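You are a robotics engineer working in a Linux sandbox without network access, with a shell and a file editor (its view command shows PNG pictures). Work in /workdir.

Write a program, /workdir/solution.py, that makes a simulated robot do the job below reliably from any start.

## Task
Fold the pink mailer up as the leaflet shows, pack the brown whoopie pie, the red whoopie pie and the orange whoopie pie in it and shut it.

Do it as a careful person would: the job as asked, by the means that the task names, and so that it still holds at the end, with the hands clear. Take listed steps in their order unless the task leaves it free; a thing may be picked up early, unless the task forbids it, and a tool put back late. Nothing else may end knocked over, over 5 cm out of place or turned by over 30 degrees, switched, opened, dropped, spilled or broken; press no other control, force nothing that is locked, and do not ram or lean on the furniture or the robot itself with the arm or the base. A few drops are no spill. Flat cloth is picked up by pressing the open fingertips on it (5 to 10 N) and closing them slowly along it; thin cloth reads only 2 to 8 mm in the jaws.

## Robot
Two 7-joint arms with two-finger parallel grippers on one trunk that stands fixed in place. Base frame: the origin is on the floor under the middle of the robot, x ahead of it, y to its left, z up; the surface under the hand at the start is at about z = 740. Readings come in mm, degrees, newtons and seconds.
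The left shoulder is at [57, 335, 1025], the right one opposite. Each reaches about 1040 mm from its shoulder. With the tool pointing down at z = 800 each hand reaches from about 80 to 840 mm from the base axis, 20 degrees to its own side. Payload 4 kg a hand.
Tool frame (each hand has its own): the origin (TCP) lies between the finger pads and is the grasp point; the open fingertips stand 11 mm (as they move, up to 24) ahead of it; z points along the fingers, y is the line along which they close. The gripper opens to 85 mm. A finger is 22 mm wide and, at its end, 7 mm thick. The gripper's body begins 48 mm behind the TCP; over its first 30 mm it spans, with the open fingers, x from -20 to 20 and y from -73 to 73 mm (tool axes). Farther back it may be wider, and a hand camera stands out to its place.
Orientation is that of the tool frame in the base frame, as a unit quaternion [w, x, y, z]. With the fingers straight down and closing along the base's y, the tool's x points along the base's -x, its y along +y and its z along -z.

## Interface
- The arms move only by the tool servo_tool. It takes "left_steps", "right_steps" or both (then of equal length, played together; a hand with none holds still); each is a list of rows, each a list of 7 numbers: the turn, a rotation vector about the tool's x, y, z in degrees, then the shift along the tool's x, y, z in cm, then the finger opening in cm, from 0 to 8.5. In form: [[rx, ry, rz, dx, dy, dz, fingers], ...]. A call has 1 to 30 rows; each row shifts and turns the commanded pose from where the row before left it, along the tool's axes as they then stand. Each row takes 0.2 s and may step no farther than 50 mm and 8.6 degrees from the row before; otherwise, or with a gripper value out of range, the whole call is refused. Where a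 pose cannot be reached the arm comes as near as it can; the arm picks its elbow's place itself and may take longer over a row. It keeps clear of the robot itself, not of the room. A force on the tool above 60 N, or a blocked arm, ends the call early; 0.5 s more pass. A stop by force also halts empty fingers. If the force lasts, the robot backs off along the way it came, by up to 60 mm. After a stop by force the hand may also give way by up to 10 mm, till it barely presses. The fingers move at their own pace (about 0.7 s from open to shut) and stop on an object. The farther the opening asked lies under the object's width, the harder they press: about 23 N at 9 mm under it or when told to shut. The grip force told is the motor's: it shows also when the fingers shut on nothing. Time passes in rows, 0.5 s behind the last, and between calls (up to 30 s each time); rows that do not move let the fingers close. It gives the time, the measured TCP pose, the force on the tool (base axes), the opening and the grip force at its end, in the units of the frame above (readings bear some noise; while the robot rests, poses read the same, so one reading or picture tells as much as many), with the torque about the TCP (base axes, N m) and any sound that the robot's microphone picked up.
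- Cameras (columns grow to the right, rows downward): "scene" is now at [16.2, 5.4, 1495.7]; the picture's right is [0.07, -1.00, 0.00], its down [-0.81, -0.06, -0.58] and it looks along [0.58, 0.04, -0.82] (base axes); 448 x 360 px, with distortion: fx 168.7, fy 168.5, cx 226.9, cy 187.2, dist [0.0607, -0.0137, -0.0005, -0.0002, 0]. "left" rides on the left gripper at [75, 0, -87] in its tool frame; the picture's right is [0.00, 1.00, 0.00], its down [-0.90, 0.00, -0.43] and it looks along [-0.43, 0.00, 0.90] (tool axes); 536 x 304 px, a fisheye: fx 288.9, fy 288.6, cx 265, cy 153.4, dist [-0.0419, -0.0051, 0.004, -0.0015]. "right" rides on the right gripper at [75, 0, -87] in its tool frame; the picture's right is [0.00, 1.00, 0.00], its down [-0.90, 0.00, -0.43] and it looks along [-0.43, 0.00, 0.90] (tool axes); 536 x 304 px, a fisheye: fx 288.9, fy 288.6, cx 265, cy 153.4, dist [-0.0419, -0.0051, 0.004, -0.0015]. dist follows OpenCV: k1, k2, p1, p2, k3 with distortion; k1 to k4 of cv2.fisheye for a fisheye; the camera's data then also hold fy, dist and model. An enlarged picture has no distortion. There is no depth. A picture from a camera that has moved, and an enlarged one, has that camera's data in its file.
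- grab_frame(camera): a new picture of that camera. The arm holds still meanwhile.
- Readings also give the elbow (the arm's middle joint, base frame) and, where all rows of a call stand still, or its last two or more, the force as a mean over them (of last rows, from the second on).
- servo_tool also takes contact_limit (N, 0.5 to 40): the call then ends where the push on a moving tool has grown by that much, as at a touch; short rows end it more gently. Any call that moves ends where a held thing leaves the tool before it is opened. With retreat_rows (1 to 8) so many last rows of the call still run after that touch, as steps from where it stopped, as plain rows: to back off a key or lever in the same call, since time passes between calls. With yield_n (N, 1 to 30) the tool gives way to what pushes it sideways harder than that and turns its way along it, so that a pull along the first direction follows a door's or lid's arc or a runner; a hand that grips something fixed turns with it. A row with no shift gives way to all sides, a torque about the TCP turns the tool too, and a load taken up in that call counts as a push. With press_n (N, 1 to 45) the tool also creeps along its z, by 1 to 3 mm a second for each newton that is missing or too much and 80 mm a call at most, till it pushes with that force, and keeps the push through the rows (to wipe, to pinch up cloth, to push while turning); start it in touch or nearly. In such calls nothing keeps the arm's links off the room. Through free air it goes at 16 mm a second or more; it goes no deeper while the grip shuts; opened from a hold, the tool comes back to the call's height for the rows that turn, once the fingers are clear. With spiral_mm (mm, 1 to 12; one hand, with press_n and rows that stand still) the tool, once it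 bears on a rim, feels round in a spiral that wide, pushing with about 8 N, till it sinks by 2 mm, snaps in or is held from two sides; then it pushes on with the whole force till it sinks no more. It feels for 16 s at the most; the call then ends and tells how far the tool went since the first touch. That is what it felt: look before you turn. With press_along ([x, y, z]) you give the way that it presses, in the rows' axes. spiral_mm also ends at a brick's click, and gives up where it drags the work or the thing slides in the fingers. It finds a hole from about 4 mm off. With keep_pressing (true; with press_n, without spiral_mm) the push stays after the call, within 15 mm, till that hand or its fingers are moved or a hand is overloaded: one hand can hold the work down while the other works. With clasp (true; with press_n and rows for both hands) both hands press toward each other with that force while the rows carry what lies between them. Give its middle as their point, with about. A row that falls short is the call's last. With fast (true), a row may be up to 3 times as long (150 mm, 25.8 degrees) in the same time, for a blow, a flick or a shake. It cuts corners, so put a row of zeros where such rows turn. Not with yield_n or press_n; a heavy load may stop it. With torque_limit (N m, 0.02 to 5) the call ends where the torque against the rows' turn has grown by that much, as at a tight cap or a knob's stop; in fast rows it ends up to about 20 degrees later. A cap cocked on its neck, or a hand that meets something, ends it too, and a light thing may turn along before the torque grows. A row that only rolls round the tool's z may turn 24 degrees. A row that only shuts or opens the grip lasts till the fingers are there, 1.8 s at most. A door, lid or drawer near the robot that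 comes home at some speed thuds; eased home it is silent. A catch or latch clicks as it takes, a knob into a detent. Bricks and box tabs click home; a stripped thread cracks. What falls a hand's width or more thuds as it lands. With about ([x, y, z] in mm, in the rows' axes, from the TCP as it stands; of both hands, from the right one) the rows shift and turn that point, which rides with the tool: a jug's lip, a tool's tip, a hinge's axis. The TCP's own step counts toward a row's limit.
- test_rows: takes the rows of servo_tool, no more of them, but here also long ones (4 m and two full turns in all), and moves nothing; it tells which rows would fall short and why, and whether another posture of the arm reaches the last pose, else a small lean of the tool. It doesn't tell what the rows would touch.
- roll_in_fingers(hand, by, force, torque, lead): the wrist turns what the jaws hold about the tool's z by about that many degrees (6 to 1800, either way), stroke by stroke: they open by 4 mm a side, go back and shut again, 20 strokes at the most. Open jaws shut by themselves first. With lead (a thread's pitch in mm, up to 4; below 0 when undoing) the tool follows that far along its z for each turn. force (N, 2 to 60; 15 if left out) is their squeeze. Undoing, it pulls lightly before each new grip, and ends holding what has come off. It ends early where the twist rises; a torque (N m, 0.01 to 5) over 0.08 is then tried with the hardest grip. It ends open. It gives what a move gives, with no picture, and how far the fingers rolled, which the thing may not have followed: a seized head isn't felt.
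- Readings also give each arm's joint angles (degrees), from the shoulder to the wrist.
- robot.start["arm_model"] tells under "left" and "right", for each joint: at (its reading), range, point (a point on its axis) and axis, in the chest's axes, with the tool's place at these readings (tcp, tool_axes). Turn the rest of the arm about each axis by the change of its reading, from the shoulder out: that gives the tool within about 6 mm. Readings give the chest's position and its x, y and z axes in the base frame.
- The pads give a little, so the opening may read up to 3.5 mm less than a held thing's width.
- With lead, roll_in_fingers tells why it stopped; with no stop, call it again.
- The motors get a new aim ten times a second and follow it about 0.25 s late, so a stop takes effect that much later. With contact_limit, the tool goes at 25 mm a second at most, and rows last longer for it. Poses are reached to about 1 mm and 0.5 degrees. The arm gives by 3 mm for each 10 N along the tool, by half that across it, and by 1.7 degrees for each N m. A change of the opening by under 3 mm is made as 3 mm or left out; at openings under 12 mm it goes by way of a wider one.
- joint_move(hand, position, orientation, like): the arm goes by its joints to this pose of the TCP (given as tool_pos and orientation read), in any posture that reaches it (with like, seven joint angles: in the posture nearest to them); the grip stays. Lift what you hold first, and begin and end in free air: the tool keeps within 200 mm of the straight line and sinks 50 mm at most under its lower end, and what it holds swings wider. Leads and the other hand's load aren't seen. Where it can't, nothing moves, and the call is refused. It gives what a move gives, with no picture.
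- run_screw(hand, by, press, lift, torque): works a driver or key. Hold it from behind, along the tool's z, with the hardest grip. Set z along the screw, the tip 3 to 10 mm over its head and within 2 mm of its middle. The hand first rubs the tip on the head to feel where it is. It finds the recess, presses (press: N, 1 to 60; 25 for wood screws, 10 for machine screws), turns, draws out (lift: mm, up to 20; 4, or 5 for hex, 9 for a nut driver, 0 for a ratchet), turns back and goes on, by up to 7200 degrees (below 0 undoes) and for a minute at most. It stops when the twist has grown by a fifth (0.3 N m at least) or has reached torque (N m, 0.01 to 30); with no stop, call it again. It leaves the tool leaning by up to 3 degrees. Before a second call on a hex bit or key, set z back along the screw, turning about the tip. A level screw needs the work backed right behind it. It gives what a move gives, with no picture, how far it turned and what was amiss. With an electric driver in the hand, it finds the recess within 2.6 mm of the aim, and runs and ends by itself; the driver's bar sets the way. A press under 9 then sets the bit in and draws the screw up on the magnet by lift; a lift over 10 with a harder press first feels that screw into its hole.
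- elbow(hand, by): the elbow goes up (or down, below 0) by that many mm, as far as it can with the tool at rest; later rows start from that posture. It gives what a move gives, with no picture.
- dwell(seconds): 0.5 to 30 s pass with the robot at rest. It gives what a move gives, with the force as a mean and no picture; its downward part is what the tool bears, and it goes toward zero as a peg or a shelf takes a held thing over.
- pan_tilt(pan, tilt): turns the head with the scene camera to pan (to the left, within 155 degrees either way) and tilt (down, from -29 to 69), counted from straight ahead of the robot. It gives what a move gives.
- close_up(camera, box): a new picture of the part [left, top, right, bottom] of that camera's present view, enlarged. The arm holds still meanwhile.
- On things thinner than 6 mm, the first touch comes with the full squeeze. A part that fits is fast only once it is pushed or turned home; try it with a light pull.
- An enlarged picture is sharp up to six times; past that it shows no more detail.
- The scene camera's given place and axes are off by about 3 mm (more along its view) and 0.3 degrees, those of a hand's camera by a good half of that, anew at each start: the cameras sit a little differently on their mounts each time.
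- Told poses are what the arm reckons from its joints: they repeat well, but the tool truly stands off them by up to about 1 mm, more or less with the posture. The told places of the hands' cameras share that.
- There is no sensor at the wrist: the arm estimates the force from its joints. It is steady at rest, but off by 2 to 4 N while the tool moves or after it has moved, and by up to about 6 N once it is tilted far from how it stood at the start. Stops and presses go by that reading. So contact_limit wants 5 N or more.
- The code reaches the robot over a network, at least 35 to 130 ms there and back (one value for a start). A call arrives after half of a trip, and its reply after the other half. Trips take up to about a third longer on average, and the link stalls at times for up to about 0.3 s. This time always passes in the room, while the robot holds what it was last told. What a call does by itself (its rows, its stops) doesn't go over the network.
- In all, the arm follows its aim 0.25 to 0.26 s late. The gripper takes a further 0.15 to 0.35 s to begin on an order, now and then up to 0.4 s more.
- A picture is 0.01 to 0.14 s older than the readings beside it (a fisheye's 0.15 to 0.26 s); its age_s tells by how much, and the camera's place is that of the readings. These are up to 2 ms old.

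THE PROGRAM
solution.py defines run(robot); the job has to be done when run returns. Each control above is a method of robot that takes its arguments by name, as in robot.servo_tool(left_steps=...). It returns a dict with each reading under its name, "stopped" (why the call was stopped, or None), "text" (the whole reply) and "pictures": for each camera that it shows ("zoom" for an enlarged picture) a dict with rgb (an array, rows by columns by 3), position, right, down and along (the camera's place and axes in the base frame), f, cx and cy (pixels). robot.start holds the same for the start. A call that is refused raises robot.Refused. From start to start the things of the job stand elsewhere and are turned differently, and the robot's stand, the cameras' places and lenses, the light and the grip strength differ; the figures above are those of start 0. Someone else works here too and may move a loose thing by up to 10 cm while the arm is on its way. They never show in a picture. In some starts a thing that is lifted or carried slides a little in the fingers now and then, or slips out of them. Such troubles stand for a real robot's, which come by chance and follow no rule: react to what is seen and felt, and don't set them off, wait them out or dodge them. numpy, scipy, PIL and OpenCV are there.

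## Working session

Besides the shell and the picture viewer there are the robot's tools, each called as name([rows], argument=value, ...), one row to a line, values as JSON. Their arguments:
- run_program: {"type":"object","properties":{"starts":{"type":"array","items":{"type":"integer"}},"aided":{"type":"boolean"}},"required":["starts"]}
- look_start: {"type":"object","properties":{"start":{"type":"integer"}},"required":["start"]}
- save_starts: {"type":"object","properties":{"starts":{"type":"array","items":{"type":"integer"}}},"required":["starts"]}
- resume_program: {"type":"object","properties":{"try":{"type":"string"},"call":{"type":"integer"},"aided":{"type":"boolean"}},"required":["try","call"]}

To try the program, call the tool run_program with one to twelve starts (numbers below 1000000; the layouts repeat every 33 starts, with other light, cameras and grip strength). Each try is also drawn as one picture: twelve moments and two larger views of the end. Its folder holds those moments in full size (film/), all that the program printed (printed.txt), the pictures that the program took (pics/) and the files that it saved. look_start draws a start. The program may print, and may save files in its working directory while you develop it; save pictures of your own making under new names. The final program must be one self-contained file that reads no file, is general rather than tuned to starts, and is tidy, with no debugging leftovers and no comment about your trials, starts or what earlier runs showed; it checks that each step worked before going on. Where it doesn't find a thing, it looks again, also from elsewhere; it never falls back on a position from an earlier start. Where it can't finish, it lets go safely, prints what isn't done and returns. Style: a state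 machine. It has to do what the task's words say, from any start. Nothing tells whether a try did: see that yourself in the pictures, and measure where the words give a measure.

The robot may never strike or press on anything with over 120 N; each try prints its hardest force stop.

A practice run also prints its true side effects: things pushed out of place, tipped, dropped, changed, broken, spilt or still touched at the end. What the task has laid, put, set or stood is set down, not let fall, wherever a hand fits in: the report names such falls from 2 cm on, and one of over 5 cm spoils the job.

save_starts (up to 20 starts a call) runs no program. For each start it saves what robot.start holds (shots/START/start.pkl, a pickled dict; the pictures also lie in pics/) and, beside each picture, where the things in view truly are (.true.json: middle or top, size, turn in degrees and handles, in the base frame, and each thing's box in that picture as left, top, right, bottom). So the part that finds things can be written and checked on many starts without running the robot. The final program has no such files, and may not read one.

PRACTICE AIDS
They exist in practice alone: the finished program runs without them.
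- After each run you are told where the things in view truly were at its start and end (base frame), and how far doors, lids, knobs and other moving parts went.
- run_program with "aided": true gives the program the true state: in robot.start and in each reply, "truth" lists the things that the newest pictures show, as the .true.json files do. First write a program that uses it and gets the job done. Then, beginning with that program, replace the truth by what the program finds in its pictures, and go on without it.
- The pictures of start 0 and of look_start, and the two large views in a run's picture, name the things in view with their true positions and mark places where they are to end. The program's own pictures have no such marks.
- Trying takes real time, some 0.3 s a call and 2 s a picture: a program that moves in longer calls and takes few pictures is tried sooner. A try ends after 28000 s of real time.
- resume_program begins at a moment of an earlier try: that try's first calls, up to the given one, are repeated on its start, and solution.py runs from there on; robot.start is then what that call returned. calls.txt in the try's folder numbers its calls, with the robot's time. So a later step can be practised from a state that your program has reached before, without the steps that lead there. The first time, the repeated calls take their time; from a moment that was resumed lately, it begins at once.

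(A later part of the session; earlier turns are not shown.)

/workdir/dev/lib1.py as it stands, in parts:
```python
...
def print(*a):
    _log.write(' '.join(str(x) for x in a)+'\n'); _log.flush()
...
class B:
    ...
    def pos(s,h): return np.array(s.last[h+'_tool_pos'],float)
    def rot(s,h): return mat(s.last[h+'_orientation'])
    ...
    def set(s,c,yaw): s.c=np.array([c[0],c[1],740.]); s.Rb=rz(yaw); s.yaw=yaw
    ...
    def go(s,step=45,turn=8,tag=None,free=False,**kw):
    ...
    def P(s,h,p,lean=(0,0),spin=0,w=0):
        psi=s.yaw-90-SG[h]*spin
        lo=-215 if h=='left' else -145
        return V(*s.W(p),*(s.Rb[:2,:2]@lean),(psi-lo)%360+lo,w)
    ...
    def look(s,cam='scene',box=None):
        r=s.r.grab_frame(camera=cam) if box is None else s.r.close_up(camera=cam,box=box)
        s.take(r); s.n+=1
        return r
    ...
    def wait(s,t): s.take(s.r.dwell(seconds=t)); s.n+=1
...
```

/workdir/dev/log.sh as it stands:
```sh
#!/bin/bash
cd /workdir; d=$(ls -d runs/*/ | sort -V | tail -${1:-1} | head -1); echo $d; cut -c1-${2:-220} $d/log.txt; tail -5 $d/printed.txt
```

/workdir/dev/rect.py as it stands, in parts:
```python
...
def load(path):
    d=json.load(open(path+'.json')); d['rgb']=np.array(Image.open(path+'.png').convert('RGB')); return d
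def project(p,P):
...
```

```bash
cd /workdir && cat > dev/e11.py <<'E'
import pickle
def main(b):
    R,L='right','left'; b.set((480,-200),-90); out=[]
    b.go(left=[b.P(L,[-230,0,190],(-100,0),90,85)],right=[b.P(R,[100,0,130],(0,0),0,0)])
    for sp,w in ((0,0),(0,55),(0,30),(90,0)):
        b.go(right=[b.P(R,[100,0,130],(0,0),sp+90,w)]*4); b.wait(1)
        r=b.look('left',[130,0,400,270]); out.append((r['pictures']['zoom'],b.pos(R),b.rot(R),w))
    for sp,w in ((0,55),(0,30),(0,85)):
        b.go(right=[b.P(R,[100,0,130],(0,0),180,w)]*4); b.wait(1)
        r=b.look('left',[130,0,400,270]); out.append((r['pictures']['zoom'],b.pos(R),b.rot(R),w))
    pickle.dump(out,open('hand.pkl','wb'))
E
cat dev/lib1.py dev/e11.py > solution.py
```

```text
(no output)
```

run_program(starts=[13])

```text
start 13: the program ran to its end; ended at 36 s after 23 calls; force stops 0; side effects: none; picture: runs/026_start13/film.png
truly, at the start (base frame, mm): pink mailer middle [645.0, -242.0, 741.0], turned -81.0 degrees; brown whoopie pie middle [899.0, 136.0, 766.0], turned 149.0 degrees; pink mailer inside top [649.0, -241.0, 743.0], turned -81.0 degrees; red whoopie pie middle [819.0, 160.0, 766.0], turned 163.0 degrees; orange whoopie pie middle [739.0, 185.0, 766.0], turned 177.0 degrees; pink mailer front wall middle [566.0, -255.0, 741.0], turned to 0.0 degrees (shut 90.0, open 0.0); pink mailer left front ear middle [547.0, -134.0, 741.0], turned to -0.0 degrees (shut 90.0, open 0.0); pink mailer left outer wall middle [624.0, -111.0, 741.0], turned to -0.0 degrees (shut 90.0, open 0.0); pink mailer left wall top middle [618.0, -79.0, 741.0], turned to -0.0 degrees (shut 90.0, open 0.0); pink mailer right front ear middle [587.0, -375.0, 741.0], turned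 to -0.0 degrees (shut 90.0, open 0.0); pink mailer left inner wall middle [613.0, -48.0, 741.0], turned to -0.0 degrees (shut 90.0, open 0.0); pink mailer back wall middle [725.0, -228.0, 741.0], turned to -0.0 degrees (shut 90.0, open 0.0); pink mailer left back ear middle [703.0, -108.0, 741.0], turned to 0.0 degrees (shut 90.0, open 0.0); pink mailer right outer wall middle [667.0, -372.0, 741.0], turned to -0.0 degrees (shut 90.0, open 0.0); pink mailer right wall top middle [672.0, -404.0, 741.0], turned to -0.0 degrees (shut 90.0, open 0.0); pink mailer right back ear middle [743.0, -349.0, 741.0], turned to 0.0 degrees (shut 90.0, open 0.0)
truly, at the end (base frame, mm): pink mailer middle [645.0, -242.0, 741.0], turned -81.0 degrees; brown whoopie pie middle [899.0, 136.0, 766.0], turned 149.0 degrees; pink mailer inside top [649.0, -241.0, 743.0], turned -81.0 degrees; red whoopie pie middle [819.0, 160.0, 766.0], turned 163.0 degrees; orange whoopie pie middle [739.0, 185.0, 766.0], turned 177.0 degrees; pink mailer front wall middle [566.0, -255.0, 741.0], turned to 0.0 degrees (shut 90.0, open 0.0); pink mailer right front ear middle [587.0, -375.0, 741.0], turned to -0.0 degrees (shut 90.0, open 0.0); pink mailer left front ear middle [547.0, -134.0, 741.0], turned to -0.0 degrees (shut 90.0, open 0.0); pink mailer right outer wall middle [667.0, -372.0, 741.0], turned to -0.0 degrees (shut 90.0, open 0.0); pink mailer left inner wall middle [613.0, -48.0, 741.0], turned to -0.0 degrees (shut 90.0, open 0.0); pink mailer right wall top middle [672.0, -404.0, 741.0], turned to -0.0 degrees (shut 90.0, open 0.0); pink mailer left wall top middle [618.0, -79.0, 741.0], turned to -0.0 degrees (shut 90.0, open 0.0); pink mailer left outer wall middle [624.0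, -111.0, 741.0], turned to -0.0 degrees (shut 90.0, open 0.0); pink mailer right inner wall middle [678.0, -435.0, 741.0], turned to -0.0 degrees (shut 90.0, open 0.0); pink mailer back wall middle [725.0, -228.0, 741.0], turned to -0.0 degrees (shut 90.0, open 0.0); pink mailer right back ear middle [743.0, -349.0, 741.0], turned to 0.0 degrees (shut 90.0, open 0.0)
truly, parts that move: pink mailer front wall turns from 90 (shut) to 0 (open) degrees: 0 at the start, 0 to 0 on the way, 0 at the end; pink mailer left front ear turns from 90 (shut) to 0 (open) degrees: -0 at the start, -0 to -0 on the way, -0 at the end; pink mailer left outer wall turns from 90 (shut) to 0 (open) degrees: -0 at the start, -0 to -0 on the way, -0 at the end; pink mailer left wall top turns from 90 (shut) to 0 (open) degrees: -0 at the start, -0 to -0 on the way, -0 at the end; pink mailer right front ear turns from 90 (shut) to 0 (open) degrees: -0 at the start, -0 to -0 on the way, -0 at the end; pink mailer left inner wall turns from 90 (shut) to 0 (open) degrees: -0 at the start, -0 to -0 on the way, -0 at the end; pink mailer back wall turns from 90 (shut) to 0 (open) degrees: -0 at the start, -0 to -0 on the way, -0 at the end; pink mailer left back ear turns from 90 (shut) to 0 (open) degrees: 0 at the start, 0 to 0 on the way, 0 at the end
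```

```bash
cd /workdir && dev/log.sh; cat > dev/handview.py <<'E'
import pickle,glob,sys,numpy as np,cv2
sys.path.insert(0,'dev'); from rect import project
from PIL import Image
out=pickle.load(open(glob.glob('runs/*/hand.pkl')[-1],'rb')); ims=[]
tip=lambda w: np.sqrt(57.5**2-(w/2-5.7)**2)-33.2
for k in (0,3,5,4):
    p,t,R,w=out[k]; ax=0 if k<3 else 1; s=2
    U,Z=np.meshgrid(np.arange(-100,100,1/s),np.arange(250,-10,-1/s))
    P=t+U[...,None]*R[:,ax]+(tip(w)-Z)[...,None]*R[:,2]
    uv=project(p,P).astype(np.float32); im=cv2.remap(p['rgb'],uv[...,0],uv[...,1],cv2.INTER_CUBIC)
    im=(255*(im/255.)**.6).astype(np.uint8)
    for u in range(-100,100,20): cv2.line(im,((u+100)*s,0),((u+100)*s,520),(255,255,0) if u else (255,0,0),1); cv2.putText(im,str(u),((u+100)*s+1,515),0,.35,(255,0,0))
    for z in range(0,250,20): cv2.line(im,(0,(250-z)*s),(400,(250-z)*s),(0,255,255),1); cv2.putText(im,str(z),(0,(250-z)*s-2),0,.35,(255,0,0))
    ims.append(im)
Image.fromarray(np.hstack(ims)).save('view/a.png')
E
python3 dev/handview.py
```

```text
runs/026_start13/
```

View /workdir/view/a.png

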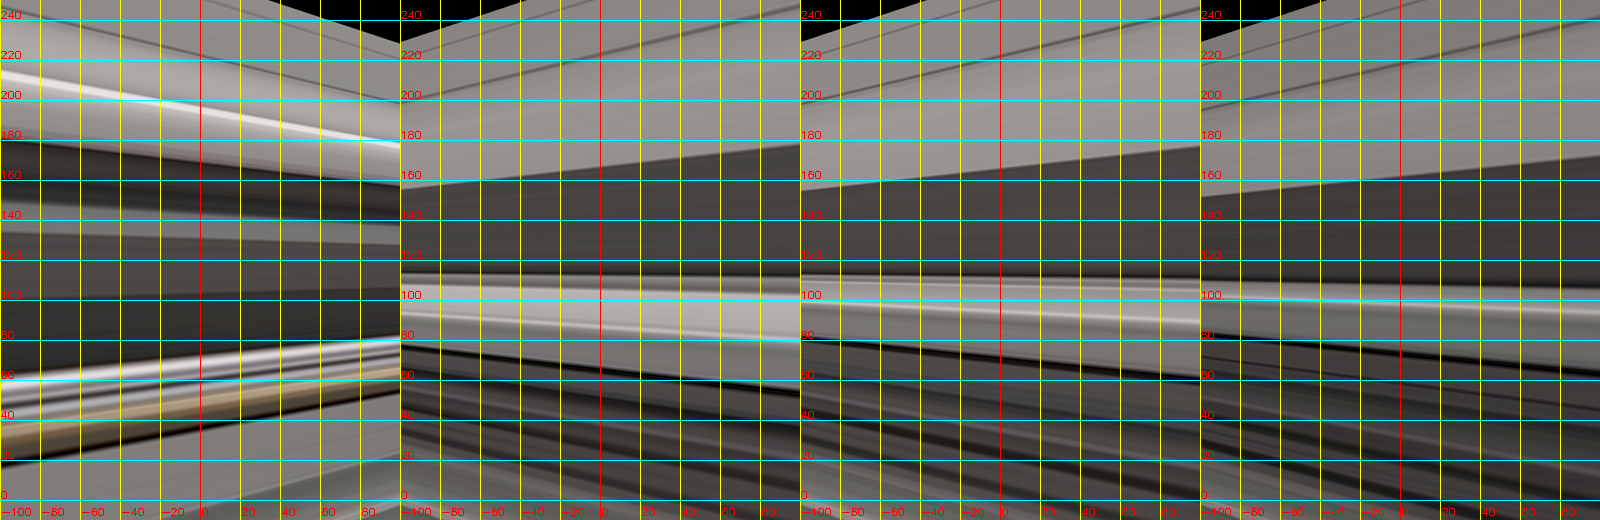

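```bash
cd /workdir && ls && ls dev runs | head -80
```

```text
dev
pics
runs
shots
solution.py
start0
view
dev:
e1.py
e10.py
e11.py
e2.py
e3.py
e4.py
e5.py
e6.py
e7.py
e8.py
e9.py
geo.py
handview.py
kin.py
lib0.py
lib1.py
log.sh
mont.py
rect.py
s1.py
tables.py

runs:
002_start1
004_start3
005_start3
006_start3
007_start3
008_start3
009_start4
010_start4
011_start32
012_start32
013_start32
014_start65
015_start9
016_start9
017_start9
018_start17
019_start17
020_start17
021_start19
022_start17
023_start17
024_start17
025_start17
026_start13
```

```bash
cd /workdir && cat dev/lib1.py && cat dev/s1.py && cat dev/handview.py
```

```text
import numpy as np, json, time
from scipy.spatial.transform import Rotation as Rot
np.set_printoptions(precision=1,suppress=True,linewidth=200)
def quat(R):
    x,y,z,w=Rot.from_matrix(R).as_quat(); return [w,x,y,z]
def mat(q): return Rot.from_quat([q[1],q[2],q[3],q[0]]).as_matrix()
def rx(a): return Rot.from_euler('x',a,degrees=True).as_matrix()
def ry(a): return Rot.from_euler('y',a,degrees=True).as_matrix()
def rz(a): return Rot.from_euler('z',a,degrees=True).as_matrix()
def sin(a): return np.sin(np.radians(a))
def cos(a): return np.cos(np.radians(a))
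def V(*a): return np.array(a,float)
DOWN=np.array([[-1.,0,0],[0,1,0],[0,0,-1]])
D0=rz(90)@DOWN
def tip(w): return np.sqrt(57.5**2-(w/2-5.7)**2)-33.2
H=('left','right')
def swing(l): return Rot.from_rotvec([-l[1],l[0],0],degrees=True).as_matrix()
def frame(q):
    R=swing(q[3:5])@rz(q[5])@np.diag([1.,-1,-1]); return q[:3]-R[:,2]*tip(q[6]),R
SG={'left':-1,'right':1}
OTH={'left':'right','right':'left'}
_log=open('log.txt','w')
def print(*a):
    _log.write(' '.join(str(x) for x in a)+'\n'); _log.flush()
class Short(Exception): pass
def run(robot):
    try: main(B(robot))
    except Short: print('ABORT')
SHORT={'front wall':'F','back wall':'B','lid':'Lid','right outer wall':'Ro','right wall top':'Rt','right inner wall':'Ri','left outer wall':'Lo','left wall top':'Lt','left inner wall':'Li','right front ear':'Rfe','right back ear':'Rbe','left front ear':'Lfe','left back ear':'Lbe','right lid wing':'Rw','left lid wing':'Lw','tuck flap':'Tuck'}
class B:
    def __init__(s,robot):
        s.r=robot; s.cmd={}; s.T={}; s.n=0; s.take(robot.start)
        if not hasattr(s,'last'): s.take(robot.dwell(seconds=0.5)); s.n+=1
        for h in H: s.sync(h)
        s.set((450,-100),-90)
    def take(s,r):
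        if 'left_tool_pos' in r: s.last=r
        for t in r.get('truth') or []: s.T[t['name'].replace('pink mailer','').strip() or 'box']=t
        s.seen=[t['name'].replace('pink mailer','').strip() or 'box' for t in r.get('truth') or []]
        return r
    def pos(s,h): return np.array(s.last[h+'_tool_pos'],float)
    def rot(s,h): return mat(s.last[h+'_orientation'])
    def sync(s,h):
        R=s.rot(h); back=-R[:,2]; n=np.hypot(*back[:2])+1e-12
        lean=back[:2]/n*np.degrees(np.arctan2(n,back[2]))
        x=swing(lean).T@R[:,0]; psi=np.degrees(np.arctan2(x[1],x[0]))
        ref=s.cmd[h][5] if h in s.cmd else -SG[h]*(-s.last[h+'_joint angles'][6]-35)
        psi+=360*round((ref-psi)/360)
        w=s.cmd[h][6] if h in s.cmd else (min(85,s.last[h+'_width']) if s.last[h+'_width']>3 else 0)
        s.cmd[h]=V(*(s.pos(h)+R[:,2]*tip(w)),*lean,psi,w)
    def box(s):
        t=s.T['box']; ys=[]
        for k in ('front wall','back wall','left outer wall','right outer wall','lid'):
            if k in s.seen:
                a=s.T[k]['axis']; ys.append((np.degrees(np.arctan2(a[1],a[0]))-t['yaw']+45)%90-45)
        s.set(t['centre'],t['yaw']+(np.clip(np.mean(ys),-.5,.5) if ys else 0))
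    def set(s,c,yaw): s.c=np.array([c[0],c[1],740.]); s.Rb=rz(yaw); s.yaw=yaw
    def W(s,p): return s.c+s.Rb@np.array(p,float)
    def L(s,p): return s.Rb.T@(np.array(p,float)-s.c)
    def tip(s,h): return s.L(s.pos(h)+s.rot(h)[:,2]*tip(s.last[h+'_width']))
    def F(s,h): return s.Rb.T@s.last[h+'_contact_force']
    def go(s,step=45,turn=8,tag=None,free=False,**kw):
        ways={h:list(kw.pop(h)) for h in H if h in kw}
        m=max(len(w) for w in ways.values()); rows={h:[] for h in ways}; cur={h:s.cmd[h] for h in ways}
        for k in range(m):
            seg={h:ways[h][min(k,len(ways[h])-1)] for h in ways}
            n=1
            for h in ways:
                d=seg[h]-cur[h]; ang=np.hypot(*d[3:5])+abs(d[5])
                n=int(max(n,np.ceil(np.linalg.norm(d[:3])/step-1e-6),np.ceil(ang/turn-1e-6)))
            for h in ways:
                p,R=frame(cur[h])
                for i in range(1,n+1):
                    q=cur[h]+(seg[h]-cur[h])*i/n; p2,R2=frame(q)
                    rows[h].append([float(x) for x in (*Rot.from_matrix(R.T@R2).as_rotvec(degrees=True),*(R.T@(p2-p)/10),q[6]/10)])
                    p,R=p2,R2
                cur[h]=seg[h]
        n=len(rows[h])
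        for i in range(0,n,30):
            r=s.take(s.r.servo_tool(**{h+'_steps':rows[h][i:i+30] for h in rows},**kw)); s.n+=1
            extra=[l for l in r['text'].split('\n') if not l.startswith(('left_','right_','t:','chest','head pan','left joints allow','right joints allow'))]
            if extra and not (r['stopped'] and 'contact_limit' in kw): print('   TEXT',extra)
            if any('reach' in l for l in extra): print(r['left_joint angles'],r['right_joint angles']); raise Short()
            if r['stopped']: break
        for h in rows:
            s.cmd[h]=cur[h]
            err=s.Rb.T@(s.pos(h)-frame(s.cmd[h])[0])
            if r['stopped'] or 'press_n' in kw or free: s.sync(h)
            if tag is not None: print(s.n,tag,h[0],'t%.0f'%r['t'],'tip',s.tip(h),'err',err,'F',s.F(h),'w',r[h+'_width'],r[h+'_grip_force'],'q7',r[h+'_joint angles'][6],(r['stopped'] or '')[:30])
        return r
    def P(s,h,p,lean=(0,0),spin=0,w=0):
        psi=s.yaw-90-SG[h]*spin
        lo=-215 if h=='left' else -145
        return V(*s.W(p),*(s.Rb[:2,:2]@lean),(psi-lo)%360+lo,w)
    def up(s,h,dz,w=None):
        q=s.cmd[h]+[0,0,dz,0,0,0,0]
        if w is not None: q[6]=w
        return q
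    def look(s,cam='scene',box=None):
        r=s.r.grab_frame(camera=cam) if box is None else s.r.close_up(camera=cam,box=box)
        s.take(r); s.n+=1
        return r
    def zoom(s,p,half=170):
        c=s.scene if hasattr(s,'scene') else s.look()['pictures']['scene']; s.scene=c
        d=s.W(p)-c['position']; z=d@c['along']; u=c['cx']+c['f']*(d@c['right'])/z; v=c['cy']+c['f']*(d@c['down'])/z; k=c['f']*half/z
        return s.look(box=[int(u-k),int(v-.8*k),int(u+k),int(v+.8*k)])
    def see(s,tag='',p=(0,20,30),half=230):
        s.zoom(p,half); t=s.T['box']
        print(s.n,'   ',tag,'box',t['centre'] if 'box' in s.seen else '?',t['yaw'],t['tilt'],' '.join('%s=%.0f'%(SHORT.get(k,k),v['now']) for k,v in sorted(s.T.items()) if 'now' in v and abs(v['now'])>0.5 and k in s.seen))
    def wait(s,t): s.take(s.r.dwell(seconds=t)); s.n+=1
    def down(s,h): return list(s.rot(h).T@[0,0,-1.])
    def hold(s,h,p,lean,spin=0,N=25,w=0,high=90):
        s.go(**{h:[s.P(h,[*p,high],lean,spin,w)]},free=True)
        s.go(**{h:[s.P(h,[*p,18],lean,spin,w)]})
        s.go(**{h:[s.P(h,[*p,-5],lean,spin,w)]},contact_limit=6,step=4)
        s.go(**{h:[s.cmd[h]]*6},press_n=N,keep_pressing=True,press_along=s.down(h),tag='hold')
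    def joints(s): print('   q',s.last['left_joint angles'],s.last['right_joint angles'])
R,L='right','left'
def cage(b,turn,goal,diag):
    b.look(); b.box(); c0=b.c.copy(); y0=b.yaw
    def at(m,z): return {h:[b.P(h,[SG[h]*(154+m),SG[h]*diag*(64+m),z],(0,0),180)] for h in H}
    b.go(**at(12,70),free=True); b.go(**at(12,10))
    b.go(**at(12,0),step=4)
    b.go(**at(1,0),step=4,tag='in')
    way={h:[] for h in H}; n=int(max(abs(turn)/4,np.linalg.norm(V(*goal,740)-c0)/12,1))
    for k in range(1,n+1):
        b.set(c0+(V(*goal,740)-c0)*k/n,y0+turn*k/n)
        for h in H: way[h]+=at(1,0)[h]
    b.go(**way,tag='moved')
    b.go(**{h:at(6,0)[h]+at(12,70)[h] for h in H},free=True)
    b.see('want %s %.1f'%(goal,y0+turn)); b.box()
def preload(b,h,at,N):
    b.go(**{h:[at(9,45)]},free=True); b.go(**{h:[at(9,8)]}); b.go(**{h:[at(9,-1.8),at(5,-1.8)]},step=4)
    n=at(1,0)[:3]-at(0,0)[:3]; f0=b.last[h+'_contact_force']@n; d=5
    while d>-20:
        f=b.last[h+'_contact_force']@n
        if f>N-.7: break
        d-=np.clip((N-f)/1.4,1,4); b.go(**{h:[at(d,-1.8)]},step=2)
    print('preload',h,'d %.1f f0 %.1f f %.1f'%(d,f0,f),b.tip(h))
    return d
def wall(b,h,s,X,th,r,lean,spin,half,side=0):
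    y=51.5+r*cos(th)+1.5*sin(th)+half*cos(lean); z=1.5+r*sin(th)-1.5*cos(th)-half*sin(lean)
    return b.P(h,[X,s*y,z],(side,s*lean),spin)
def wall_angle(b,h,s,lean,half):
    t=b.tip(h); y=s*t[1]-half*cos(lean)-51.5; z=t[2]+half*sin(lean)-1.5
    return np.degrees(np.arctan2(z,y)+np.arcsin(1.5/np.hypot(y,z)))
def overfold(b,h,s,X,lean,spin,half,goal=146):
    th=goal
    b.go(**{h:[wall(b,h,s,X,a,47,lean,spin,half) for a in np.linspace(100,goal,6)]},step=10)
    for _ in range(4):
        a=wall_angle(b,h,s,lean,half); print('  overfold %.1f'%a,b.F(h))
        if a>goal-1 or np.linalg.norm(b.F(h))>26: break
        th+=min(6,(goal-a)*1.4); b.go(**{h:[wall(b,h,s,X,th,47,lean,spin,half)]},step=3)
    b.see('over'); b.wait(8)
    b.go(**{h:[wall(b,h,s,X,a,47,lean,spin,half) for a in np.linspace(goal,75,6)]},step=15)
def back(b):
    ln=(78,0); sp=180; hl=(-20,-52)
    b.go(left=[b.P(L,[-30,-95,70],hl,90)],right=[b.P(R,[130,230,80],ln,sp)],free=True)
    b.go(left=[b.P(L,[-30,-95,14],hl,90)],right=[b.P(R,[115,222,48],ln,sp)])
    b.go(left=[b.P(L,[-30,-95,-12],hl,90)],step=3,tag='seesaw'); b.see(); b.joints()
    b.go(right=[b.P(R,[64,222,48],ln,sp)],step=15,tag='under')
    b.go(left=[b.P(L,[-30,-95,15],hl,90)],step=4)
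    b.hold(L,(0,-18),hl,90,N=30,high=40); b.see('held'); b.box()
    def arc(th,r,X,ln,off): return b.P(R,[X,51.5+r*cos(th)+off*sin(th),1.5+r*sin(th)-off*cos(th)],ln,sp)
    b.go(right=[arc(th,r,X,l,12) for th,r,X,l in ((25,177,64,ln),(40,177,64,ln),(55,177,64,(70,5)),(70,170,60,(60,10)),(85,165,55,(50,20)),(92,120,35,(30,25)))],step=15); b.see('92')
    b.go(right=[wall(b,R,1,0,90,47,28,180,11)],step=15,tag='down'); b.see('down')
    overfold(b,R,1,0,20,180,11)
    b.go(left=[b.up(L,40)],right=[b.up(R,0)+[20,0,0,0,0,0,0]],free=True)
    b.go(right=[b.P(R,[200,100,120],(30,10),180),b.P(R,[200,15,120],(45,-5),0)],left=[b.P(L,[0,-130,80],(0,-50),0)],free=True)
    b.see('free'); b.box()
def front(b):
    b.hold(R,(80,16),(45,-5),0,N=30,high=70); b.see('held'); b.box()
    X=45
    b.go(left=[b.P(L,[X,-135,30],(0,-50),0),b.P(L,[X,-135,-22],(0,-50),0),wall(b,L,-1,X,-14,50,50,0,11)])
    b.go(left=[wall(b,L,-1,X,a,50,min(50,95-.7*a),0,11) for a in range(-10,91,10)],step=6,tag='up'); b.see('90'); b.box()
    overfold(b,L,-1,X,20,0,11)
    b.go(left=[b.P(L,[0,-90,40],(0,-20),0)],right=[b.up(R,90)],free=True); b.see('front done'); b.box()
def shove(b,d):
    b.go(left=[b.P(L,[0,-80,15],(0,0),0,85)],right=[b.P(R,[220,0,150],(30,0),0)])
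    b.go(left=[b.P(L,[0,-66+d,15],(0,0),0,85)],step=8)
    b.go(left=[b.P(L,[0,-90+d,15],(0,0),0,85),b.P(L,[-100,-90+d,130],(-30,-15),0,0)],free=True)
    b.see('shoved',(0,20+d,30)); b.box()
def ears(b,h):
    o=OTH[h]; g=SG[h]
    b.go(**{h:[b.P(h,[g*190,0,120],(g*42,0),0)]})
    b.hold(o,(-g*20,-5),(-g*30,-18),0,N=25,high=110); b.see('held'); b.box()
    for s in (1,-1):
        def at(a,r=33):
            n=V(sin(a),-s*cos(a)); c=V(100,-s*51.5)+r*V(cos(a),s*sin(a))+n*(1.5+4.8*abs(n[0])+11*abs(n[1]))
            return b.P(h,[g*c[0],c[1],16],(g*42,0),0)
        b.go(**{h:[b.P(h,[g*175,-s*90,70],(g*42,0),0),b.P(h,[g*160,-s*90,20],(g*42,0),0),at(-40)]},free=True)
        b.go(**{h:[at(a) for a in range(-30,91,15)]},step=8); b.see('90')
        b.go(**{h:[at(a) for a in (105,120,133,145)]},step=8,tag='ear'); b.see('over'); b.wait(6)
        b.go(**{h:[at(a) for a in (120,95,70)]+[b.P(h,[g*150,-s*20,25],(g*42,0),0),b.P(h,[g*180,-s*20,70],(g*42,0),0)]},step=15); b.see('rest')
def main(b):
    b.look(); b.box()
    cage(b,-90-b.yaw,(390,-180),-1)
    back(b); front(b); shove(b,105); ears(b,R)
import pickle,glob,sys,numpy as np,cv2
sys.path.insert(0,'dev'); from rect import project
from PIL import Image
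out=pickle.load(open(glob.glob('runs/*/hand.pkl')[-1],'rb')); ims=[]
tip=lambda w: np.sqrt(57.5**2-(w/2-5.7)**2)-33.2
for k in (0,3,5,4):
    p,t,R,w=out[k]; ax=0 if k<3 else 1; s=2
    U,Z=np.meshgrid(np.arange(-100,100,1/s),np.arange(250,-10,-1/s))
    P=t+U[...,None]*R[:,ax]+(tip(w)-Z)[...,None]*R[:,2]
    uv=project(p,P).astype(np.float32); im=cv2.remap(p['rgb'],uv[...,0],uv[...,1],cv2.INTER_CUBIC)
    im=(255*(im/255.)**.6).astype(np.uint8)
    for u in range(-100,100,20): cv2.line(im,((u+100)*s,0),((u+100)*s,520),(255,255,0) if u else (255,0,0),1); cv2.putText(im,str(u),((u+100)*s+1,515),0,.35,(255,0,0))
    for z in range(0,250,20): cv2.line(im,(0,(250-z)*s),(400,(250-z)*s),(0,255,255),1); cv2.putText(im,str(z),(0,(250-z)*s-2),0,.35,(255,0,0))
    ims.append(im)
Image.fromarray(np.hstack(ims)).save('view/a.png')
```

```bash
cd /workdir && sed -i 's/ax=0 if k<3 else 1/ax=1 if k<3 else 0/' dev/handview.py && python3 dev/handview.py && cat dev/e11.py
```

```text
import pickle
def main(b):
    R,L='right','left'; b.set((480,-200),-90); out=[]
    b.go(left=[b.P(L,[-230,0,190],(-100,0),90,85)],right=[b.P(R,[100,0,130],(0,0),0,0)])
    for sp,w in ((0,0),(0,55),(0,30),(90,0)):
        b.go(right=[b.P(R,[100,0,130],(0,0),sp+90,w)]*4); b.wait(1)
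        r=b.look('left',[130,0,400,270]); out.append((r['pictures']['zoom'],b.pos(R),b.rot(R),w))
    for sp,w in ((0,55),(0,30),(0,85)):
        b.go(right=[b.P(R,[100,0,130],(0,0),180,w)]*4); b.wait(1)
        r=b.look('left',[130,0,400,270]); out.append((r['pictures']['zoom'],b.pos(R),b.rot(R),w))
    pickle.dump(out,open('hand.pkl','wb'))
```

View /workdir/view/a.png

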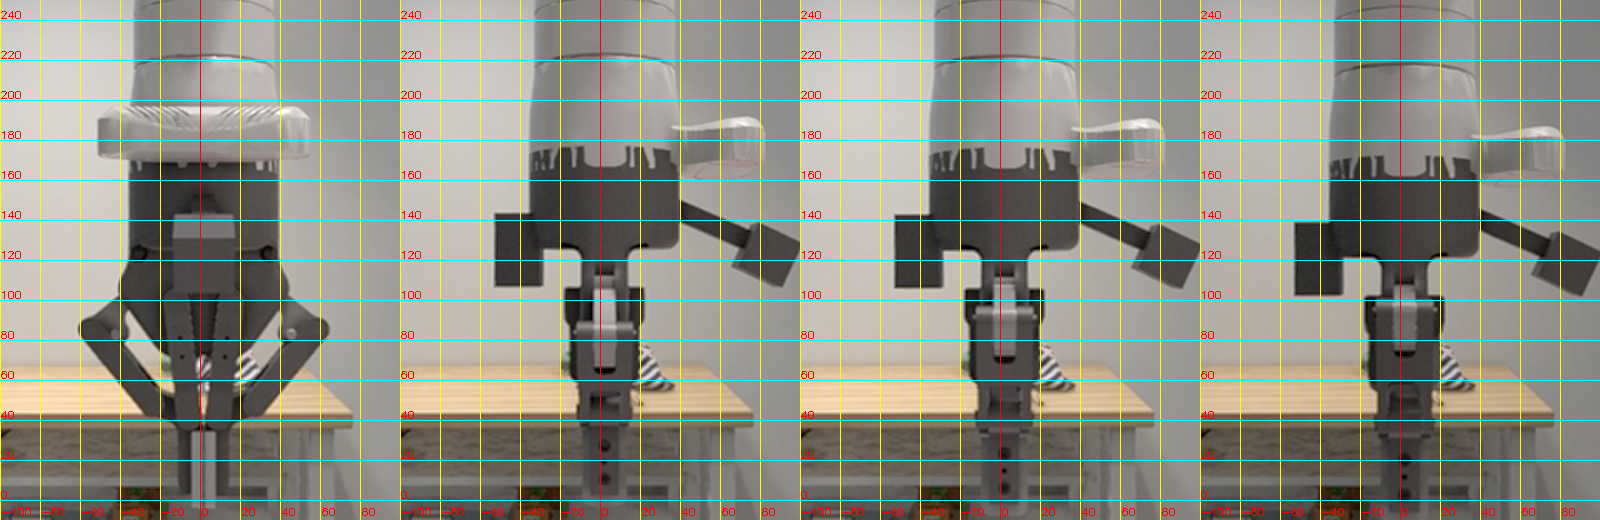

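```bash
cd /workdir
cat > dev/clear.py <<'E'
import numpy as np, cv2
from scipy.spatial.transform import Rotation as Rot
from scipy.spatial import cKDTree
def V(*a): return np.array(a,float)
def tip(w): return np.sqrt(57.5**2-(w/2-5.7)**2)-33.2
def rz(a): return Rot.from_euler('z',a,degrees=True).as_matrix()
def swing(l): return Rot.from_rotvec([-l[1],l[0],0],degrees=True).as_matrix()
def sin(a): return np.sin(np.radians(a))
def cos(a): return np.cos(np.radians(a))
def rect(x0,x1,y0,y1): return [(x0,y0),(x1,y0),(x1,y1),(x0,y1)]
PAN={'base':(None,None,None,rect(-103.3,103.3,-51.5,51.5)),
 'F':('base',(0,-51.5),(0,-1),rect(-100,100,-109.3,-51.5)),
 'B':('base',(0,51.5),(0,1),rect(-100,100,51.5,109.7)),
 'Lid':('B',(0,109.7),(0,1),rect(-93,93,109.7,209)),
 'Tuck':('Lid',(0,209),(0,1),[(-87.5,209),(87.5,209),(87.5,243),(82,255),(70,260.5),(-70,260.5),(-82,255),(-87.5,243)])}
for n,g in (('R',1),('L',-1)):
    m=lambda P:[(g*x,y) for x,y in P]
    PAN[n+'o']=('base',(g*103.3,0),(g,0),m(rect(103.3,161.3,-53,53)))
    PAN[n+'t']=(n+'o',(g*161.3,0),(g,0),m(rect(161.3,168,-49,49)))
    PAN[n+'i']=(n+'t',(g*168,0),(g,0),m([(168,-49),(224.7,-46),(224.7,-9),(227,-9),(227,9),(224.7,9),(224.7,46),(168,49)]))
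    for e,p,s in (('fe','F',-1),('be','B',1)):
        PAN[n+e]=(p,(g*100,0),(g,0),m([(100,s*55),(147.5,s*55),(147.5,s*92),(122,s*107.5),(100,s*107.5)]))
    PAN[n+'w']=('Lid',(g*92,0),(g,0),m([(92,112),(110,116),(126,126),(137,140),(141,153),(141,185),(92,203)]))
def poses(A):
    T={}
    for k,(par,p,d,_) in PAN.items():
        if par is None: T[k]=(np.eye(3),np.zeros(3)); continue
        R=Rot.from_rotvec(V(d[1],-d[0],0)*A.get(k,0),degrees=True).as_matrix(); c=V(*p,1.5); R0,t0=T[par]
        T[k]=(R0@R,R0@(c-R@c)+t0)
    return T
def boxpts(lo,hi,s=2.5):
    ax=[np.linspace(a,b,max(2,int(abs(b-a)/s)+1)) for a,b in zip(lo,hi)]
    G=np.stack(np.meshgrid(*ax,indexing='ij'),-1); m=np.ones(G.shape[:3],bool); m[1:-1,1:-1,1:-1]=False
    return G[m]
def link(a,b,r,hx):
    a,b=V(*a),V(*b); L=np.linalg.norm(b-a); u=(b-a)/L; n=V(-u[1],u[0]); P=boxpts((-hx,-r*.7,-r),(hx,L+r*.7,r),3)
    return np.c_[P[:,0],a+P[:,1:2]*u+P[:,2:3]*n]
_h={}
def hand(w):
    if w in _h: return _h[w]
    t=tip(w); o={}; a=np.arcsin((w/2-5.7)/57.5)-np.arcsin(-5.7/57.5)
    d=V(25,20); kn=V(30.6,-81)+V(d[0]*np.cos(a)+d[1]*np.sin(a),-d[0]*np.sin(a)+d[1]*np.cos(a))
    for s,n in ((1,'+'),(-1,'-')):
        f=V(1,s,1)
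        o['pad'+n]=np.r_[boxpts((-11,w/2,t-37),(11,w/2+6.5,t),2),boxpts((-7.5,w/2+6,t-37),(7.5,w/2+13,t-5),2)]*f
        o['foll'+n]=link((w/2+7,t-43),(w/2+25,t-47),6,13.5)*f
        o['coup'+n]=np.r_[link((w/2+25,t-47),kn,6,8),link(kn,(30.6,-81),6,6)]*f
        o['knuck'+n]=link((w/2+7,t-43),(12.7,t-43-(t+33.2)),6,19.5)*f
    th=np.linspace(0,2*np.pi,60); 
    o['body']=np.r_[boxpts((-12,-43,-101),(12,43,-68),4),np.concatenate([np.c_[r*np.cos(th),r*np.sin(th),np.full(60,z)] for r,z in [(15,-101),(27,-101)]+[(38,z) for z in range(-101,-330,-6)]])]
    o['side']=boxpts((-53,-16,-119),(-29,16,-83),3)
    o['cam']=boxpts((-13,-14,-26),(13,14,0),3)@Rot.from_euler('y',-25.5,degrees=True).as_matrix().T+V(75,0,-87)
    o['white']=boxpts((37,-48,-166),(82,48,-141),4)
    _h[w]=o; return o
def place(h,p,lean=(0,0),spin=0,w=0):
    R=swing(lean)@rz(-90-(1 if h=='right' else -1)*spin)@np.diag([1.,-1,-1]); t=V(*p)-R[:,2]*tip(w)
    return {k:v@R.T+t for k,v in hand(w).items()}
def pdist(P,poly):
    poly=np.array(poly,float); a=poly; e=np.roll(poly,-1,0)-a; D=P[:,None,:2]-a
    u=np.clip((D*e).sum(-1)/(e*e).sum(-1),0,1); d=np.linalg.norm(D-u[...,None]*e,axis=-1).min(1)
    y=P[:,1:2]; c=((a[:,1]>y)!=(a[:,1]+e[:,1]>y))&(P[:,:1]<a[:,0]+(y-a[:,1])*e[:,0]/(e[:,1]+1e-12))
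    d=np.where(c.sum(1)%2==1,0,d); z=abs(P[:,2]-1.5)-1.5
    return np.where(d>0,np.hypot(d,np.maximum(z,0)),z)
def clear(H,A,lim=8,other=None,table=True):
    T=poses(A); out=[]; names=np.concatenate([[k]*len(v) for k,v in H.items()]); P=np.concatenate(list(H.values()))
    for k,(R,t) in T.items():
        Q=(P-t)@R; m=abs(Q[:,2])<lim+4
        if m.any():
            d=pdist(Q[m],PAN[k][3]); i=d.argmin()
            if d[i]<lim:
                out.append('%s:%s'%(k,','.join('%s %.1f'%(n,d[names[m]==n].min()) for n in sorted(set(names[m][d<lim])))))
    if table and P[:,2].min()<lim: out.append('table:%s %.1f'%(names[P[:,2].argmin()],P[:,2].min()))
    if other:
        d,_=cKDTree(np.concatenate(list(other.values()))).query(P); out.append('hands:%s %.0f'%(names[d.argmin()],d.min()))
    return ' | '.join(out)
def draw(Hs,A,s=1.4,extra=()):
    T=poses(A); ims=[]
    for ax,org in (((0,1),(230,250)),((0,2),(230,330)),((1,2),(230,330))):
        im=np.full((int(400*s),int(460*s),3),255,np.uint8); f=lambda P:np.c_[(P[:,ax[0]]+org[0])*s,(org[1]-P[:,ax[1]])*s].round().astype(np.int32)
        for H,col in zip(Hs,((120,120,255),(60,170,60),(200,200,0))):
            for v in H.values(): 
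                o=im.copy(); cv2.fillConvexPoly(o,cv2.convexHull(f(v)),col); im=cv2.addWeighted(im,.6,o,.4,0)
        for k,(R,t) in T.items():
            P=np.array(PAN[k][3],float); cv2.polylines(im,[f(np.c_[P,np.full(len(P),1.5)]@R.T+t)],True,(200,0,100),1,cv2.LINE_AA)
        for P in extra: cv2.polylines(im,[cv2.convexHull(f(P))],True,(120,60,0),1,cv2.LINE_AA)
        ims.append(im)
    return np.hstack(ims)
def save(ims):
    from PIL import Image
    Image.fromarray(np.vstack(ims)).save('/workdir/view/a.png')
E
cat > /tmp/t.py <<'E'
import sys; sys.path.insert(0,'/workdir/dev')
from clear import *
R,L='right','left'
A=dict(B=86,Lid=-10,Rbe=-15,Lbe=-15)
print('withdraw')
for u in np.linspace(0,1,6):
    p=V(0,85,47)*(1-u)+V(200,100,120)*u; l=V(0,20)*(1-u)+V(30,10)*u
    print(u,clear(place(R,p,l,180),A))
for u in np.linspace(0,1,6):
    p=V(200,100,120)*(1-u)+V(200,15,120)*u; l=V(30,10)*(1-u)+V(45,-5)*u
    print(u,clear(place(R,p,l,180-180*u),A))
for a in (146,130,110,90,80):
    y=51.5+47*cos(a)+1.5*sin(a)+11*cos(20); z=1.5+47*sin(a)-1.5*cos(a)-11*sin(20)
    print(a,clear(place(R,(0,y,z),(0,20),180),dict(A,B=a),other=place(L,(0,-18,3),(-20,-52),90)))
save([draw([place(R,(0,70,47),(0,20),180),place(L,(0,-18,3),(-20,-52),90,)],A),draw([place(R,(0,0,3),(0,0),90,85)],A)])
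E
python3 /tmp/t.py
```

```text
withdraw
0.0 Lid:side 6.4 | Tuck:body 5.4,side -1.5
0.2 Tuck:body 0.4,side -1.4
0.4 Tuck:side 0.1
0.6000000000000001 
0.8 
1.0 
0.0 
0.2 
0.4 
0.6000000000000001 
0.8 
1.0 
146 B:pad+ 0.0,pad- 0.0 | hands:pad- 30
130 B:pad+ -0.0,pad- -0.0 | hands:pad+ 43
110 B:pad+ -0.0,pad- -0.0 | Lid:pad+ 7.1,pad- 7.1 | hands:pad+ 59
90 B:pad+ -0.0,pad- -0.0 | Lid:foll+ 5.8,foll- 5.8,knuck+ 0.2,knuck- 0.2,pad+ 3.8,pad- 3.8,side -0.2 | Tuck:body -1.4,side -1.4 | hands:pad- 74
80 B:pad+ -0.0,pad- -0.0 | Lid:body 0.9,coup+ 4.9,coup- 4.9,foll+ -0.6,foll- -0.6,knuck+ -0.6,knuck- -0.6,pad+ 1.9,pad- 1.9 | Tuck:body -1.5,coup+ 6.9,coup- 6.9,knuck+ 5.1,knuck- 5.1 | hands:pad- 81
```

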